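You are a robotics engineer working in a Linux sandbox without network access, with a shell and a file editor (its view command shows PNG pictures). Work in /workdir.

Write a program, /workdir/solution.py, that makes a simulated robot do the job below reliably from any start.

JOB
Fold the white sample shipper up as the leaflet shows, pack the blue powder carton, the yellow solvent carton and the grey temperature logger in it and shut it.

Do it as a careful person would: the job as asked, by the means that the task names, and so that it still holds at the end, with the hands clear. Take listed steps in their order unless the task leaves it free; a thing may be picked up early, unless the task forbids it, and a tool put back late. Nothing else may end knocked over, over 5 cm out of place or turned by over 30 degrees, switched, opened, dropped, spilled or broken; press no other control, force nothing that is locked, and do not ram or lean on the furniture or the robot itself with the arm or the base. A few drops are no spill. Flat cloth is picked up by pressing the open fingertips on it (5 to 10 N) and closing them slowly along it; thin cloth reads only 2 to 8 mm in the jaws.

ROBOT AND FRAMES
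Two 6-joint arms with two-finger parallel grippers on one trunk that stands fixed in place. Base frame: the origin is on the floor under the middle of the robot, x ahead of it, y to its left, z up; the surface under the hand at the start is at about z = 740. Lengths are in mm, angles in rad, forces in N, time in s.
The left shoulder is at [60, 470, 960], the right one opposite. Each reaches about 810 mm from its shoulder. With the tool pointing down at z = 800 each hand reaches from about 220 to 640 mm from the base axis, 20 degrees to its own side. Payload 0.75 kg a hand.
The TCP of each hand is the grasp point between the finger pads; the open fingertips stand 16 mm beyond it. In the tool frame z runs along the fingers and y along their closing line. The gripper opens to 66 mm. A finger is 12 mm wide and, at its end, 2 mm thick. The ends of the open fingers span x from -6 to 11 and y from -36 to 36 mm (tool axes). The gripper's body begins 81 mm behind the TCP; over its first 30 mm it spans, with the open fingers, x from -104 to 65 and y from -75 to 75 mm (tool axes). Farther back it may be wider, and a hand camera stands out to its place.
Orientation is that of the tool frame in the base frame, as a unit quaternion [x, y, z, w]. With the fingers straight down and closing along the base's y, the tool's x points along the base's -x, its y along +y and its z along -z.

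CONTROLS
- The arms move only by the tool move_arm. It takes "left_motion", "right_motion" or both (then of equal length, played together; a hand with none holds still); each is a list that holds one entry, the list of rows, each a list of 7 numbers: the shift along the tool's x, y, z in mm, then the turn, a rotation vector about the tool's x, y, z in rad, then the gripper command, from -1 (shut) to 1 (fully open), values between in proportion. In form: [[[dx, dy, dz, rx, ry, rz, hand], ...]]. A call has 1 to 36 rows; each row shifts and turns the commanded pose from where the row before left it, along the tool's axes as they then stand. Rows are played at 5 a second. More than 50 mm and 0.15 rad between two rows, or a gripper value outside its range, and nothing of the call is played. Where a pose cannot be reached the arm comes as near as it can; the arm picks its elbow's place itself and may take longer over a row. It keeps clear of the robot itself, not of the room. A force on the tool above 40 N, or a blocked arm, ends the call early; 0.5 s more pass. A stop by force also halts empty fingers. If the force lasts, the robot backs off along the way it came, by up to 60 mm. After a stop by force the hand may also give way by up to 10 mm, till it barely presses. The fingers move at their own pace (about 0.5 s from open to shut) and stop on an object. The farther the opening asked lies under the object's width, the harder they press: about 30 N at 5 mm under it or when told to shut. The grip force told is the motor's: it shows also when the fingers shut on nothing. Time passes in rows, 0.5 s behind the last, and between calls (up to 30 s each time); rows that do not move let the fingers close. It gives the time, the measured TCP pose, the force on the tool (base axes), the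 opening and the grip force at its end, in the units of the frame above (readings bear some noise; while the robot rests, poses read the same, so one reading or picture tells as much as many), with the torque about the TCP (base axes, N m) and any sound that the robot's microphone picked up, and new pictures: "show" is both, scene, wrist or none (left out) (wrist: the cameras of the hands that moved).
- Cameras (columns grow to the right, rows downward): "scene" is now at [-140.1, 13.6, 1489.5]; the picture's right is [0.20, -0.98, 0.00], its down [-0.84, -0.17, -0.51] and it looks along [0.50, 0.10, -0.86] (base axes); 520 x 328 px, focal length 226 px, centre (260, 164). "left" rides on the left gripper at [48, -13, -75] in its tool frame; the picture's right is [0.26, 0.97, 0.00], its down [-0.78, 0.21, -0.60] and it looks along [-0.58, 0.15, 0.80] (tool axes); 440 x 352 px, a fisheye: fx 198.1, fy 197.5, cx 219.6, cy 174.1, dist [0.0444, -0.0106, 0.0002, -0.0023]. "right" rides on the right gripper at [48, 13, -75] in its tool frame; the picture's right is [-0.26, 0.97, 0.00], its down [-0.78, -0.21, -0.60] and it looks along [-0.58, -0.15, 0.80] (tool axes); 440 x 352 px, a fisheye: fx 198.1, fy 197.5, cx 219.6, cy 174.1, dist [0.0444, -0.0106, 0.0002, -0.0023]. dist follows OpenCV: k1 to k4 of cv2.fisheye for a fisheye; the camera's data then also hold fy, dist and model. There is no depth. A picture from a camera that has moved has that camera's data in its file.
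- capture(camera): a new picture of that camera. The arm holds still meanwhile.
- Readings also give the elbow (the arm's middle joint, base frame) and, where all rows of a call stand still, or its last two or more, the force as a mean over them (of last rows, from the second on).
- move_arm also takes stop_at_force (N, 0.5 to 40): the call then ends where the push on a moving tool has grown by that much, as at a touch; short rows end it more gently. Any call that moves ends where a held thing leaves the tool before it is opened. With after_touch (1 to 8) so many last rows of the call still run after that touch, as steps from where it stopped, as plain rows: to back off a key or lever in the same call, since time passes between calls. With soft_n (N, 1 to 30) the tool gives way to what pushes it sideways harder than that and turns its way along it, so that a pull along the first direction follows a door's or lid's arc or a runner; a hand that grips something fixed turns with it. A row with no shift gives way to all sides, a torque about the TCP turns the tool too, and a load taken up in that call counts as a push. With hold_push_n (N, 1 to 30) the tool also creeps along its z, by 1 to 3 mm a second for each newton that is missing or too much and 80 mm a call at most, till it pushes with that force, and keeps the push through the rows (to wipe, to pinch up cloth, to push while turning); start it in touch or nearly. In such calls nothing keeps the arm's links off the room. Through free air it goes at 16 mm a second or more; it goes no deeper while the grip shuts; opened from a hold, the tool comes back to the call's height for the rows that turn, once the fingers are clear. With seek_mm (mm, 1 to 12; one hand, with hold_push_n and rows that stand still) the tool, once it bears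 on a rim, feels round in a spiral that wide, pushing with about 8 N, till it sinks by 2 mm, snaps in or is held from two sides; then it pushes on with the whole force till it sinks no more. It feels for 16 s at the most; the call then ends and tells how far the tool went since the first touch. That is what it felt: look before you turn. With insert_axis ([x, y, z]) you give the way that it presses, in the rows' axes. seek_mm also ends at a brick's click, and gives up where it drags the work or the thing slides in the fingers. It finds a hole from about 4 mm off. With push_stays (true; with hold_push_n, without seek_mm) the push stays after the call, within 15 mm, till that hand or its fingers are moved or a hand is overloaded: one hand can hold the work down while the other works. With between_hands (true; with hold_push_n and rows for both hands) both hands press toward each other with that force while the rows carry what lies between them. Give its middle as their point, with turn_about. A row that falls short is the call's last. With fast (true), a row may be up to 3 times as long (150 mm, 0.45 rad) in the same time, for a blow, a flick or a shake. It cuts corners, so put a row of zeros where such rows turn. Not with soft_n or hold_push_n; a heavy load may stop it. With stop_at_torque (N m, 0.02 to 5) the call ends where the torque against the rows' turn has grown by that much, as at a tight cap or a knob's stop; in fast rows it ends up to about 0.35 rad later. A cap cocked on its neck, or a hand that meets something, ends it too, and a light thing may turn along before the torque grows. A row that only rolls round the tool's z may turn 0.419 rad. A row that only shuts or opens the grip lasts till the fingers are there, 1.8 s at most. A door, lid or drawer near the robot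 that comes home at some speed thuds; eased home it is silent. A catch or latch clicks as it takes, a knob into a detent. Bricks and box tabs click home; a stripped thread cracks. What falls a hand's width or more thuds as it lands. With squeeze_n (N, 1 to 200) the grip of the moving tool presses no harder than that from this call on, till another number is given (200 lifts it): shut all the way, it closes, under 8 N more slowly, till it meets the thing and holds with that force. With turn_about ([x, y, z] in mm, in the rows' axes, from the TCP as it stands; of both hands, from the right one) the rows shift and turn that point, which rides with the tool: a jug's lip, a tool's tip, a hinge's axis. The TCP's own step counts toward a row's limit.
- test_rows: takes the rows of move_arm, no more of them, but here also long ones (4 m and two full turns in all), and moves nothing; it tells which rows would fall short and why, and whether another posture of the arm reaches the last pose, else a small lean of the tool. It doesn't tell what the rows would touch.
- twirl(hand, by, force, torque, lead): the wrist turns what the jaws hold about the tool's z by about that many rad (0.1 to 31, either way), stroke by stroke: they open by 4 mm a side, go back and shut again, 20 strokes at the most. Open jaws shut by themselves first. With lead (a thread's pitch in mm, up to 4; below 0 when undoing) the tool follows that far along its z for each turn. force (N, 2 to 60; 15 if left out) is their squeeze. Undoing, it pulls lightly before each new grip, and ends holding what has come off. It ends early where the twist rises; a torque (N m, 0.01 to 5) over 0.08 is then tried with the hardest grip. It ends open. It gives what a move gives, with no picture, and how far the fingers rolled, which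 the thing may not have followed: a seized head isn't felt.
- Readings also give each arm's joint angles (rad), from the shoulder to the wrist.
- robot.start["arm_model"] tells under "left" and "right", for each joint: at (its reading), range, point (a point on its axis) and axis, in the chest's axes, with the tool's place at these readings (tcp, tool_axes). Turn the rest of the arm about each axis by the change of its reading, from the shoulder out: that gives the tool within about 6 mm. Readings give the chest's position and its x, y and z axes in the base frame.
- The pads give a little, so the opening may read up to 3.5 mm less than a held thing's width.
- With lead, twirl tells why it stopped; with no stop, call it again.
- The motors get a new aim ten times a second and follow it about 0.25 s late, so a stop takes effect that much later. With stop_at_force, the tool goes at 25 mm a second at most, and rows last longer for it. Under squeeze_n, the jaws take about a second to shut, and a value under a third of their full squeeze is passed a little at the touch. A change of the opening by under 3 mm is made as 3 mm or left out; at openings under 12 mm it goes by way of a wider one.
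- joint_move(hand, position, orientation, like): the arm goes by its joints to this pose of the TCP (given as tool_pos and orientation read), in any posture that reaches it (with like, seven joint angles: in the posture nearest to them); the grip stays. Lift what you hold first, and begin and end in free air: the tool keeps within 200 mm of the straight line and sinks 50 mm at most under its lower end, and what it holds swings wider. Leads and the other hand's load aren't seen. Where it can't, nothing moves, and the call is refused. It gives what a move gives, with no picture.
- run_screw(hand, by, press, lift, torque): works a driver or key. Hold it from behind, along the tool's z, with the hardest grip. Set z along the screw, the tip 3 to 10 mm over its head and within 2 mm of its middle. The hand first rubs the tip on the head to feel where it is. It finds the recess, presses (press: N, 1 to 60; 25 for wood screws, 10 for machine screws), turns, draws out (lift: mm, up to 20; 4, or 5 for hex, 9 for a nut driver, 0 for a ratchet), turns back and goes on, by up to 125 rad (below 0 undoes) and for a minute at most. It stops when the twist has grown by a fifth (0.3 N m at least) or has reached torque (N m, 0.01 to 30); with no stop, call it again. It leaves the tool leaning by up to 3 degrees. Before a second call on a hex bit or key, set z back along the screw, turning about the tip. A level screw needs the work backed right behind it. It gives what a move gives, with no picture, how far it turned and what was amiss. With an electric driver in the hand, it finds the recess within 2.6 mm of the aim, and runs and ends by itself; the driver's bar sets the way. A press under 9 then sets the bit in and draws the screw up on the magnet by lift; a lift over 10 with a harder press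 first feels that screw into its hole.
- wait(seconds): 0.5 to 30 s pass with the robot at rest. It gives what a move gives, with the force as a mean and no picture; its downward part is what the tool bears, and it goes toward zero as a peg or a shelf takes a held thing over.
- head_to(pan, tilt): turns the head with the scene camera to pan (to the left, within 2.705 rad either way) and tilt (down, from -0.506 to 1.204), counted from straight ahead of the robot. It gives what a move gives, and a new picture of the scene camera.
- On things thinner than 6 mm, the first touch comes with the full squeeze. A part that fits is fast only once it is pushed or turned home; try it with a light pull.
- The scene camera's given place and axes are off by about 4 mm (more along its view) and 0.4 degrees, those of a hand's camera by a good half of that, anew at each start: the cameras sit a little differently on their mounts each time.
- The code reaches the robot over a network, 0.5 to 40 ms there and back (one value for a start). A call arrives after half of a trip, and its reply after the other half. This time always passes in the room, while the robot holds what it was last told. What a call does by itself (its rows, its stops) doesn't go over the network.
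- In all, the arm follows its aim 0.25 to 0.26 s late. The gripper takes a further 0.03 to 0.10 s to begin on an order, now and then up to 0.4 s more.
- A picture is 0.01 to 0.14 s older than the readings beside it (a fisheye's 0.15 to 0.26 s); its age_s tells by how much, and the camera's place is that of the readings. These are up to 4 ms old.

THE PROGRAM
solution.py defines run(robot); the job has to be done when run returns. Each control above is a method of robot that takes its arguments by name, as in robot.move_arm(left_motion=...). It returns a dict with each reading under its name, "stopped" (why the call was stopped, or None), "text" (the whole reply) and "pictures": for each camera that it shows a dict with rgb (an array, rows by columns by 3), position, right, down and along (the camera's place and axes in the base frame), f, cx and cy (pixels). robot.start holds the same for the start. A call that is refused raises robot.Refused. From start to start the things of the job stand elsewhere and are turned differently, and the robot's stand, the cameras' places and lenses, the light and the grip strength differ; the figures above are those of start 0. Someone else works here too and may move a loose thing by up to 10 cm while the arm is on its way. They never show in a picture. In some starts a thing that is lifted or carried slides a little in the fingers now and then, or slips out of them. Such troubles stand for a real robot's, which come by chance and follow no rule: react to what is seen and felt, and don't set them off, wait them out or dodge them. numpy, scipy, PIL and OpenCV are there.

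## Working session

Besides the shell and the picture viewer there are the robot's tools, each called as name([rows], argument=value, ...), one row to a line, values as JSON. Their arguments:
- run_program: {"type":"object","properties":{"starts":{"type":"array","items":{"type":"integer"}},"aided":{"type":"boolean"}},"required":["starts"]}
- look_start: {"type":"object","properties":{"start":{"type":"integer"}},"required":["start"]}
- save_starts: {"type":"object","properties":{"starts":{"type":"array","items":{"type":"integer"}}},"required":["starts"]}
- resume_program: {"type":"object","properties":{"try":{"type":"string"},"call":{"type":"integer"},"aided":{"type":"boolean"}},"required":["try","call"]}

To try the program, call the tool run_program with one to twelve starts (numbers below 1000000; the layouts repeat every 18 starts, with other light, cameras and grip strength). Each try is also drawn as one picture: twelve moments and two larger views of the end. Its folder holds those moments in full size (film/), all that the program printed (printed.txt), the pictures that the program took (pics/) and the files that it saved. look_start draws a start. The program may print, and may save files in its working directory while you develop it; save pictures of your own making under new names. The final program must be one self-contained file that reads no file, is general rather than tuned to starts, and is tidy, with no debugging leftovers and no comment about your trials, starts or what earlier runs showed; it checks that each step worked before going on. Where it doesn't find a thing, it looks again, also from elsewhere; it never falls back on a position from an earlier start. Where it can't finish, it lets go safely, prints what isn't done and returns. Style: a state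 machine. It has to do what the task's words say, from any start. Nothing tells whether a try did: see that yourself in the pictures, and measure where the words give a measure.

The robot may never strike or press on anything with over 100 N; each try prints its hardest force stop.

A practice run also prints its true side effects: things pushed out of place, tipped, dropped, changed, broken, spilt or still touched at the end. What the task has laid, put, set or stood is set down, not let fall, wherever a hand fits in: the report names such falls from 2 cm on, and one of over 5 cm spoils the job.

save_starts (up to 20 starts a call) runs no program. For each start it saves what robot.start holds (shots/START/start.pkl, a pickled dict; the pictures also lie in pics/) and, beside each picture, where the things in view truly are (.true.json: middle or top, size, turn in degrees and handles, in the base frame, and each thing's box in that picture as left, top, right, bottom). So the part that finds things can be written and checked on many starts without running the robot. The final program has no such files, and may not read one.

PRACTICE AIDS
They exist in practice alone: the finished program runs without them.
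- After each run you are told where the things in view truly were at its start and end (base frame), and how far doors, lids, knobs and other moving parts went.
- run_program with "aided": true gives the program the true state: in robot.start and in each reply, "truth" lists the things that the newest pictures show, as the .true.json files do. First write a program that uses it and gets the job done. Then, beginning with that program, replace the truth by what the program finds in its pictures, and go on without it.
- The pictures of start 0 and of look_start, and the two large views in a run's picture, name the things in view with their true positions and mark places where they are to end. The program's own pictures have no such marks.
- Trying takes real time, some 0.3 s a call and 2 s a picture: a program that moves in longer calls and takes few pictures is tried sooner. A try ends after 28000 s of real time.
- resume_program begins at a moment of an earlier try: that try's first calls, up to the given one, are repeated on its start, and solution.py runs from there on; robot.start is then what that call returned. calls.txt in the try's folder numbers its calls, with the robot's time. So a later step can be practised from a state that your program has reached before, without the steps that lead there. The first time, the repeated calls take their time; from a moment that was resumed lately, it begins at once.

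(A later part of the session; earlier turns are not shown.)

resume_program(try="053_start10", call=205, aided=true)

```text
start 10: the program ran to its end; ended at 943 s after 107 calls; force stops 0; side effects: ship powder was dropped, not set down; blue powder carton was let fall 5 cm into its place; picture: runs/058_start10/film.png
truly, at the start (base frame, mm): white sample shipper middle [465.0, 260.0, 741.0], turned -13.0 degrees; blue powder carton middle [433.0, -108.0, 755.0], turned -106.0 degrees; white sample shipper inside top [466.0, 262.0, 743.0], turned -13.0 degrees; yellow solvent carton middle [514.0, -34.0, 755.0], turned -171.0 degrees; grey temperature logger middle [383.0, 52.0, 749.0], turned 150.0 degrees; white sample shipper left side middle [360.0, 284.0, 741.0], turned to 0.0 degrees (shut 90.0, open 0.0); white sample shipper left front ear middle [342.0, 204.0, 741.0], turned to -0.0 degrees (shut 90.0, open 0.0); white sample shipper left back ear middle [378.0, 363.0, 741.0], turned to 0.0 degrees (shut 90.0, open 0.0); white sample shipper inner wall middle [436.0, 134.0, 741.0], turned to 0.0 degrees (shut 90.0, open 0.0); white sample shipper front wall middle [447.0, 182.0, 741.0], turned to -0.0 degrees (shut 90.0, open 0.0); white sample shipper back wall middle [483.0, 339.0, 741.0], turned to -0.0 degrees (shut 90.0, open 0.0); white sample shipper wall top middle [442.0, 157.0, 741.0], turned to -0.0 degrees (shut 90.0, open 0.0); white sample shipper left lid wing middle [406.0, 437.0, 741.0], turned to 0.0 degrees (shut 90.0, open 0.0); white sample shipper lid middle [500.0, 413.0, 741.0], turned to -0.0 degrees (shut 90.0, open 0.0); white sample shipper right side middle [571.0, 236.0, 741.0], turned to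 0.0 degrees (shut 90.0, open 0.0); white sample shipper right front ear middle [552.0, 156.0, 741.0], turned to -0.0 degrees (shut 90.0, open 0.0)
truly, at the end (base frame, mm): white sample shipper middle [382.0, -30.0, 741.0], turned 0.0 degrees; blue powder carton middle [332.0, -41.0, 758.0], turned -83.0 degrees; white sample shipper inside top [382.0, -28.0, 743.0], turned 0.0 degrees; yellow solvent carton middle [424.0, -247.0, 755.0], turned 179.0 degrees; grey temperature logger middle [503.0, -246.0, 749.0], turned 0.0 degrees; white sample shipper wall top middle [381.0, -86.0, 785.0], turned to 87.5 degrees (shut 90.0, open 0.0); white sample shipper left side middle [295.0, -29.0, 763.0], turned to 89.0 degrees (shut 90.0, open 0.0); white sample shipper inner wall middle [381.0, -82.0, 764.0], turned to 91.5 degrees (shut 90.0, open 0.0); white sample shipper front wall middle [381.0, -89.0, 763.0], turned to 89.3 degrees (shut 90.0, open 0.0); white sample shipper left back ear middle [320.0, 27.0, 763.0], turned to 88.8 degrees (shut 90.0, open 0.0); white sample shipper back wall middle [382.0, 46.0, 756.0], turned to 41.2 degrees (shut 90.0, open 0.0); white sample shipper right side middle [468.0, -30.0, 763.0], turned to 89.6 degrees (shut 90.0, open 0.0); white sample shipper right back ear middle [444.0, 26.0, 763.0], turned to 88.9 degrees (shut 90.0, open 0.0); white sample shipper left lid wing middle [300.0, 94.0, 819.0], turned to 88.1 degrees (shut 90.0, open 0.0); white sample shipper lid middle [383.0, 102.0, 806.0], turned to 0.7 degrees (shut 90.0, open 0.0); white sample shipper right lid wing middle [465.0, 93.0, 819.0], turned to 88.0 degrees (shut 90.0, open 0.0)
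truly, parts that move: white sample shipper left side turns from 90 (shut) to 0 (open) degrees: 0 at the start, 0 to 89 on the way, 89 at the end; white sample shipper left front ear turns from 90 (shut) to 0 (open) degrees: -0 at the start, -0 to -0 on the way, -0 at the end; white sample shipper left back ear turns from 90 (shut) to 0 (open) degrees: 0 at the start, 0 to 88.8 on the way, 88.8 at the end; white sample shipper inner wall turns from 90 (shut) to 0 (open) degrees: 0 at the start, 0 to 91.5 on the way, 91.5 at the end; white sample shipper front wall turns from 90 (shut) to 0 (open) degrees: -0 at the start, -0 to 89.3 on the way, 89.3 at the end; white sample shipper back wall turns from 90 (shut) to 0 (open) degrees: -0 at the start, -0 to 41.2 on the way, 41.2 at the end; white sample shipper wall top turns from 90 (shut) to 0 (open) degrees: -0 at the start, -0 to 87.5 on the way, 87.5 at the end; white sample shipper left lid wing turns from 90 (shut) to 0 (open) degrees: 0 at the start, 0 to 88.1 on the way, 88.1 at the end
209 SETBACK [('pack', 1917), ('put_in', 1898), ('run', 1525), ('play', 2157)]
Setback while packing the items: dropped.
231 SETBACK [('pack', 1917), ('put_in', 1898), ('run', 1518), ('run', 1518)]
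Setback while packing the items: the blue carton is not where it was.
251 SETBACK [('pack', 1917), ('put_in', 1898), ('run', 1514)]
Setback while packing the items: the blue carton is not where it was.
272 SETBACK [('pack', 1917), ('put_in', 1898), ('run', 1518), ('run', 1514)]
Setback while packing the items: the blue carton is not where it was.
292 SETBACK [('pack', 1917), ('put_in', 1898), ('run', 1514)]
Setback while packing the items: the blue carton is not where it was.
312 SETBACK [('pack', 1917), ('put_in', 1898), ('run', 1514)]
END t=944 real=169 at 382 -30 0 err 2 0 -0 LW88(+2) LBE89(+0) LS89(+3) IW92(+3) BW41(+0) FL59(+1) WT88(-7) LFE90(-8) FW89(+2) RFE90(-4) RW88(+1) RBE89(+0) RS90(-3)
```

```bash
cd /workdir && grep -v -E "feel|stroke|find_box|Setback" runs/058_start10/log.txt | cut -c1-170 | head -60
```

```text
== 205 PACK t=676 real=1
206 items blue 352 -247 0 (err 1 1 -1) yell 430 -244 0 (err 6 3 1) logg 502 -243 0 (err -1 3 0) 
207 match 0.76 blue 357 -248 0 (err 6 -0 -1)
dropped [('blue p', [332.0, -41.0, 758.0], -83.0, 0), ('yellow', [424.0, -247.0, 755.0], 179.0, 0), ('grey t', [503.0, -246.0, 749.0], 0.0, 0)]
209 SETBACK [('pack', 1917), ('put_in', 1898), ('run', 1525), ('play', 2157)]
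== 215 PACK t=704 real=20
226 items yell 429 -244 0 (err 5 3 1) logg 502 -243 0 (err -1 3 0) missing blue carton
228 match 0.92 blue 334 -41 96 (err 2 0 -1)
229 match 0.43 blue 336 -50 96 (err 4 -9 -1)
230 match 0.90 blue 334 -41 96 (err 2 0 -1)
231 match 0.32 blue 331 -54 0 (err -1 -13 83)
231 SETBACK [('pack', 1917), ('put_in', 1898), ('run', 1518), ('run', 1518)]
== 237 PACK t=756 real=56
248 items yell 427 -244 0 (err 3 3 1) logg 502 -242 0 (err -1 4 0) missing blue carton
250 match 0.86 blue 334 -42 96 (err 2 -1 -1)
251 match 0.33 blue 331 -54 0 (err -1 -13 83)
251 SETBACK [('pack', 1917), ('put_in', 1898), ('run', 1514)]
== 257 PACK t=804 real=85
268 items yell 429 -244 0 (err 5 3 1) logg 503 -243 0 (err -0 3 0) missing blue carton
270 match 0.93 blue 334 -40 96 (err 2 1 -1)
271 match 0.37 blue 337 -61 96 (err 5 -20 -1)
272 match 0.27 blue 336 -48 99 (err 4 -7 2)
272 SETBACK [('pack', 1917), ('put_in', 1898), ('run', 1518), ('run', 1514)]
== 278 PACK t=858 real=124
289 items yell 429 -244 0 (err 5 3 1) logg 502 -242 0 (err -1 4 0) missing blue carton
291 match 0.90 blue 334 -41 96 (err 2 0 -1)
292 match 0.33 blue 331 -54 0 (err -1 -13 83)
292 SETBACK [('pack', 1917), ('put_in', 1898), ('run', 1514)]
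== 298 PACK t=906 real=150
309 items yell 428 -244 0 (err 4 3 1) logg 501 -242 0 (err -2 4 0) missing blue carton
311 match 0.92 blue 335 -40 96 (err 3 1 -1)
312 match 0.34 blue 330 -52 0 (err -2 -11 83)
312 SETBACK [('pack', 1917), ('put_in', 1898), ('run', 1514)]
the blue carton is not where it was
halted
END t=944 real=169 at 382 -30 0 err 2 0 -0 LW88(+2) LBE89(+0) LS89(+3) IW92(+3) BW41(+0) FL59(+1) WT88(-7) LFE90(-8) FW89(+2) RFE90(-4) RW88(+1) RBE89(+0) RS90(-3)
```

```bash
cd /workdir && wc -l fin/*.py && cat b.sh
```

```text
  286 fin/a_geo.py
  432 fin/b_vis.py
  272 fin/c_arm.py
  221 fin/d_cell.py
  314 fin/e_ops.py
  498 fin/f_job.py
 2023 total
#!/bin/bash
# ./b.sh            -> final program ; ./b.sh "OPTS" -> practice build with harness
cd /workdir; : > solution.py
for f in fin/[a-f]_*.py; do [ -s solution.py ] && printf '\n\n' >> solution.py; cat $f >> solution.py; done
if [ -n "$1" ]; then printf '\n\nOPT = dict(%s)\n' "$1" >> solution.py; cat harness.py >> solution.py; fi
python3 -c "import ast;ast.parse(open('solution.py').read())" && wc -l solution.py
```

```bash
cd /workdir && cat fin/e_ops.py
```

```text
# ---------------------------------------------------------------------------- handling card and items

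SPRING_BACK = 0.6
SETTING_TIME = 8
RIM_Y, RIM_Z, WALL_GRIP_X = -55.6, 46.0, 22
FRONT_CHAIN = ('front wall', 'wall top', 'inner wall')


class SideWall:
    """Raises a side wall off the table, with the outer finger of an open hand on its far edge.

    The edge is too thin to get under, so the finger first grips it by friction and lifts it as far
    as it will go. That leaves a gap, and the next pass takes the wall all the way over.
    """

    LENGTH, WIDTH, SQUEEZE, CREASE_TORQUE, Y, UPRIGHT = 43.5, 46, 4, 100, 15, 87

    def __init__(self, cell, arm):
        self.cell, self.rig, self.arm = cell, cell.rig, arm
        self.panel, self.floor = arm.side + ' side', 0.0

    def finger(self, out, up, width=WIDTH, lean=8):
        """The pose with the outer fingertip so far out from the crease and above the table."""
        sign = self.arm.sign
        return self.cell.over((sign * (86.5 + out), self.Y, self.floor + up), -90, (sign * lean, 0), -sign * width / 2)

    def force(self, angle, inward, around):
        """A force along the wall toward its crease, and round the crease."""
        out = self.arm.sign * level(self.cell.box['yaw'])
        return around * (UP * cos(angle) - out * sin(angle)) - inward * (out * cos(angle) + UP * sin(angle))

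    def bite(self):
        """Set the finger on the table and close it against the edge."""
        edge, beside = self.LENGTH * cos(self.cell.box[self.panel]), -self.arm.sign * (self.WIDTH / 2 + 1)
        path = self.arm.path().grip(self.WIDTH).line(self.finger(edge + 7, 12)).line(self.finger(edge + 7, -1), 4)
        self.rig.play(path.press(-2 * UP, 2), squeeze_n=200)
        self.cell.feel(self.arm, 0, beside)
        self.floor = (self.rig.tool(self.arm) @ (TIP + [0, beside, 0]))[2] - TABLE
        path = self.arm.path().grip(0).line(self.finger(edge + 1, 0), 2, self.force(0, 2 * self.SQUEEZE, -2.5))
        self.rig.play(path.pause(2), squeeze_n=self.SQUEEZE)

    def lift(self):
        path = self.arm.path().ease(UP, 3)
        for angle in (1, 3, 7, 13, 21, 30, 38, 45):
            around = self.CREASE_TORQUE / self.LENGTH * min(1, angle / 8) * max(0, 1 - angle / 40)
            path.line(self.finger(self.LENGTH * cos(angle), self.LENGTH * sin(angle)),
                      force=self.force(0, 2 * self.SQUEEZE, around))
        self.rig.play(path.pause(8))
        self.rig.play(self.arm.path().grip(OPEN).press(NO_FORCE, 2), squeeze_n=200)

    def behind(self, angle, gap=0, overlap=10):
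        """The pose with the outer finger behind the wall, reaching a little beyond its edge."""
        lean = np.interp(angle, (30, 75), (12, 25))
        slope = max(angle, 90 - lean)
        out = self.LENGTH * cos(angle) + CARD / 2 * sin(angle) - overlap * cos(slope) + gap
        up = self.LENGTH * sin(angle) + CARD / 2 * (1 - cos(angle)) - overlap * sin(slope)
        return self.finger(out, max(up, 1.5), self.opening(angle), lean)

    @staticmethod
    def opening(angle):
        return np.interp(angle, (50, 90), (40, 20))

    def push(self, angle):
        """The force that holds the wall at an angle; far over, its ears bear on the blank and add to it."""
        return self.CREASE_TORQUE / (self.LENGTH - 10) + np.interp(angle, (128, 147), (0, 4.5))

    def turn_over(self, top):
        start = self.cell.box[self.panel]
        path = self.arm.path().grip(self.opening(start)).line(self.behind(start, 12), 14)
        path.line(self.behind(start), 4, self.force(0, 3, 0))
        for angle in steps_to(start, top, 7):
            path.grip(self.opening(angle))
            path.line(self.behind(angle), force=self.force(angle, 3 * max(0, 1 - angle / 65), self.push(angle)))
        self.rig.play(path, squeeze_n=200)
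        self.rig.wait(SETTING_TIME)
        path, rest = self.arm.path(), SPRING_BACK * top
        for angle in steps_to(top, rest - 20, 14):
            path.grip(self.opening(angle))
            path.line(self.behind(angle), force=self.force(angle, 0, np.interp(angle, (rest, top), (0, self.push(angle)))))
        self.rig.play(path)

    def work(self):
        """Make passes until the wall stands."""
        cell, hover = self.cell, lambda: self.finger(self.LENGTH + 7, 55)
        cell.track(cell.look(cell.route(self.arm, hover(), self.WIDTH)))
        for attempt in range(7):
            if cell.box[self.panel] > self.UPRIGHT - attempt:
                return
            if cell.box[self.panel] < 14:
                self.bite()
                self.lift()
                angles = (0, 14, 28, 42)
            else:
                self.turn_over(152 if cell.box[self.panel] > 75 else 148)
                cell.box.expect({f'{self.arm.side} {end} ear': -10 for end in ('front', 'back')}, 8)
                angles = (86, 60, 35, 15)
            views = cell.look(self.arm.path().grip(self.WIDTH).line(hover()))
            cell.track(views, [{self.panel: angle} for angle in angles])
        if cell.box[self.panel] < self.UPRIGHT - 12:
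            raise Setback(f'the {self.panel} stays down')


class InnerWall:
    """Pushes the front wall up, rolls the inner wall over it and brings its tabs to their slots.

    One finger does the pushing, and the other comes down outside the front wall. If the panels
    are bent already, that outer finger holds the front wall up from the start.
    """

    INSIDE, OUTSIDE, THICKNESS = -50.7, -61.5, 9.7

    def __init__(self, cell, arm):
        self.cell, self.rig, self.arm = cell, cell.rig, arm
        self.bent = cell.box['wall top'] + cell.box['inner wall'] > 35

    def finger(self, y, z, width, lean=0):
        """The pose with the inner fingertip at a point of the box's cross section."""
        return self.cell.over((WALL_GRIP_X, y, z), 180, (0, -lean), width / 2)

    def force(self, inward, up):
        return self.cell.box.pose.R @ [0, inward, up]

    def push(self, path, y, z, force, width=OPEN):
        span = (y - self.OUTSIDE, max(0, z - 20)) if self.bent else (width, 0)
        width = np.hypot(*span)
        path.grip(width).line(self.finger(y, z, width, bearing(span)), force=force)

    def stand_up_flat(self):
        """A path that gets under the three panels and stands them upright."""
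        def under(angle, width, lean):
            reach = np.interp(angle, (0, 40), (86, 79))
            return self.finger(-63 - reach * cos(angle), 1 + reach * sin(angle), width, lean)

        cell = self.cell
        cell.track(cell.look(cell.route(self.arm, self.finger(-180, 70, 0, 25), 0)))
        start = max(3, min(cell.box['front wall'], 50) - 14)
        path = self.arm.path().line(self.finger(-180, 25, 0, 25)).line(under(start, 0, 25), 10)
        for angle in steps_to(start, 88, 7):
            width, lean = np.interp(angle, (55, 88), (0, 46)), np.interp(angle, (35, 88), (25, 0))
            path.grip(width).line(under(angle, width, lean), force=1.5 * self.force(sin(angle), cos(angle)))
        return path

    def stand_up_bent(self):
        """A path that takes the bent panels between the open fingers and stands the front wall upright."""
        cell, fork = self.cell, lambda back, up=0: self.finger(-35 - back, 70 + up, 57, 61)
        cell.track(cell.look(cell.route(self.arm, fork(65, 30), 57)))
        return self.arm.path().line(fork(55)).line(fork(0), 6, self.force(3, 0))

    def roll(self):
        """Lay the inner wall level, and turn it on till it hangs in the tray."""
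        path = self.stand_up_bent() if self.bent else self.stand_up_flat()
        for angle in range(50, 91, 8) if self.bent else range(0, 91, 15):
            y, z = -60 + angle / 45 + 35 * sin(angle) - 1.5 * cos(angle), 44.4 + 35 * cos(angle) + 1.5 * sin(angle)
            self.push(path, y, z, 3 * self.force(cos(angle), -sin(angle)))
        for angle in range(10, 51, 10):
            y, z = -52.5 + 36 * cos(angle) + 1.5 * sin(angle), 44.4 - 36 * sin(angle) + 1.5 * cos(angle)
            width = min(OPEN, y + np.interp(angle, (0, 30, 50), (88, 90, 74)))
            self.push(path, y, z, -5 * self.force(sin(angle), cos(angle)), width)
        self.rig.play(path.grip(38).line(self.finger(-28, 10, 38), 3, self.force(-2, -4)).pause(2))
        self.rig.play(self.arm.path().grip(30).line(self.finger(-32, 12, 30), force=NO_FORCE))

    def straddle(self):
        """Lower the open fingers over the doubled wall."""
        cell, at = self.cell, lambda z: self.finger(RIM_Y + 18, z, 36)
        cell.track(cell.look(cell.route(self.arm, at(85), 36)))
        self.rig.play(self.arm.path().line(at(14), 12))

    def squeeze(self):
        """Shut the fingers on both walls; where the tabs stick on the base, ease off and shut them again."""
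        for _ in range(4):
            path = self.arm.path().grip(0).line(self.finger(self.INSIDE, 14, self.THICKNESS), 2)
            self.rig.play(path.pause(4), squeeze_n=200)
            if 6 < self.rig.opening(self.arm) < 13:
                return
            self.rig.play(self.arm.path().grip(min(OPEN, self.rig.opening(self.arm) + 5), 3))
        raise Setback('the inner wall is not folded against the front wall')

    def seat(self):
        """Slide the lightly shut fingers down the wall, which draws the tabs into the slots, and let go."""
        self.squeeze()
        path = self.arm.path().ease(-UP, 2).pause(2)
        for push in (8, 15, 21):
            path.line(self.finger(self.INSIDE, 14 - 0.42 * push, self.THICKNESS), 1, -push * UP).pause(3)
        self.rig.play(path, squeeze_n=8)
        self.rig.play(self.arm.path().press(NO_FORCE, 4))
        self.rig.play(self.arm.path().grip(16, 2).by(8 * UP, 4).grip(OPEN, 3), squeeze_n=200)


class Pinch:
    """A grip on a panel by its faces: where, which way the fingers point on the blank, and which is on top."""

    def __init__(self, cell, arm, panel, spot, way, flip, depth=0):
        self.cell, self.arm, self.panel, self.depth = cell, arm, panel, depth
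        axes = np.array([np.cross(UP * flip, level(way)), UP * flip, level(way)]).T
        self.grip = tips_at((*spot, CARD / 2) + depth * level(way), axes)

    def pose(self, changes=None):
        return self.cell.box.frames(changes)[self.panel] @ self.grip

    def check(self):
        if not 0.8 < self.cell.rig.opening(self.arm) < 5:
            raise Setback(f'the {self.panel} is not between the fingers')

    def take(self, width, posture=None, carried=None):
        """Slide the open fingers over the panel and shut them.

        `posture` gives angles to which the fingers bring some hinges as they shut, and `carried` is
        how the box is held off the table.
        """
        cell, arm, moved = self.cell, self.arm, carried or Pose()
        astride = lambda back: moved @ Pose(self.pose().p, self.pose(posture).R) @ Pose((0, 0, -back))
        route = cell.route(arm, astride(45 + self.depth), width)
        if carried:
            cell.rig.play(route)
        else:
            cell.track(cell.look(route))
        path = arm.path().line(astride(0), 12).grip(0).line(moved @ self.pose(posture), 4)
        cell.rig.play(path.pause(4), squeeze_n=200)
        cell.box.expect(posture or {}, 3)
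        self.check()

    def release(self):
        """Open, draw back and look."""
        return self.cell.look(self.arm.path().grip(20, 3).back(45 + self.depth))

    def fold(self, top, posture):
        """Bend the panel far over till its crease has set, and let it go at its new rest."""
        cell, path = self.cell, self.arm.path()
        start, rest = cell.box[self.panel], SPRING_BACK * top
        path.line(self.pose(posture), 6)
        for angle in steps_to(start, top, 6):
            path.line(self.pose({**posture, self.panel: angle}))
        cell.rig.play(path)
        cell.rig.wait(SETTING_TIME)
        self.check()
        path = self.arm.path()
        for angle in steps_to(top, rest - 4, 6):
            path.line(self.pose({**posture, self.panel: angle}))
        cell.rig.play(path)
        cell.box.expect({self.panel: rest - 2}, 3)
        cell.box.loosen(posture, 4)
        cell.track(self.release(), [{self.panel: angle} for angle in (rest - 2, rest - 30, start)])


class Carry:
    """Takes an item by its long faces and sets it down at the first of some goals that can be reached."""

    LEANS = (0, 15, -15, 30, -30, 40, -40, 50, -50)

    def __init__(self, cell, arm, item, goals, height):
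        self.cell, self.arm, self.item, self.goals, self.height = cell, arm, item, goals, height
        self.obstacles, self.across = cell.obstacles(arm, item.name), ITEM_SIZES[item.name][1]
        self.plan()

    def plan(self):
        """Choose the grip and the goal."""
        depth = min(12, self.item.thickness - 12)
        for lean, self.width, heading in itertools.product(self.LEANS, (60, 46, self.across + 7), (0, 180)):
            self.grip = tips_at((-10 * sin(lean), 0, depth + 5 * abs(sin(lean))), pointing(heading, (lean, 0)))
            if self.possible(self.descent):
                for self.goal in self.goals:
                    if self.possible(lambda path: self.retreat(self.transfer(path))):
                        return
        raise Unreachable(f'the {self.arm.side} hand cannot move the {self.item.name}')

    def hover(self):
        return self.item.pose @ self.grip @ Pose((0, 0, -60))

    def possible(self, plan):
        try:
            path = self.arm.path().swing(self.hover())
            del path.steps[:]
            return plan(path).gaps(self.obstacles).min() > 0.5
        except Unreachable:
            return False

    def descent(self, path):
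        return path.grip(self.width).line(self.hover()).line(self.item.pose @ self.grip, 14).pause(1)

    def transfer(self, path):
        above = lambda pose: Pose((*pose.p[:2], TABLE + self.height), pose.R) @ self.grip
        path.grip(self.across + 5).line(above(self.item.pose), 16).line(above(self.goal), 30)
        return path.line(self.goal @ self.grip, 12).pause(1)

    def retreat(self, path):
        return path.grip(self.across + 5, 3).back(60)

    def gripped(self):
        return abs(self.cell.rig.opening(self.arm) + 1.5 - self.across) < 5

    def run(self):
        cell, rig, arm, item = self.cell, self.cell.rig, self.arm, self.item
        view, yaw = cell.look(cell.route(arm, self.hover(), self.width))[arm.side], item['yaw']
        if match_item(view, item, 21, cell.tray_round(item)) < 0.35:
            raise Setback(f'the {item.name} is not where it was')
        item.state['yaw'] = yaw + wrap(item['yaw'] - yaw, 180)
        if not self.possible(lambda path: self.retreat(self.transfer(self.descent(path)))):
            self.plan()
            return self.run()
        rig.play(self.descent(arm.path()).grip(0, 5), squeeze_n=200)
        if not self.gripped():
            raise Setback(f'the {item.name} is not between the fingers')
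        path = self.transfer(arm.path())
        path.steps = [(q, 0, force, lead) for q, _, force, lead in path.steps]
        try:
            rig.play(path)
        except Setback:
            if self.gripped():
                rig.set_down(arm)
            raise
        if not self.gripped():
            raise Setback(f'the {item.name} has slipped out')
        item.put(self.goal)
        return cell.look(self.retreat(arm.path()))
```

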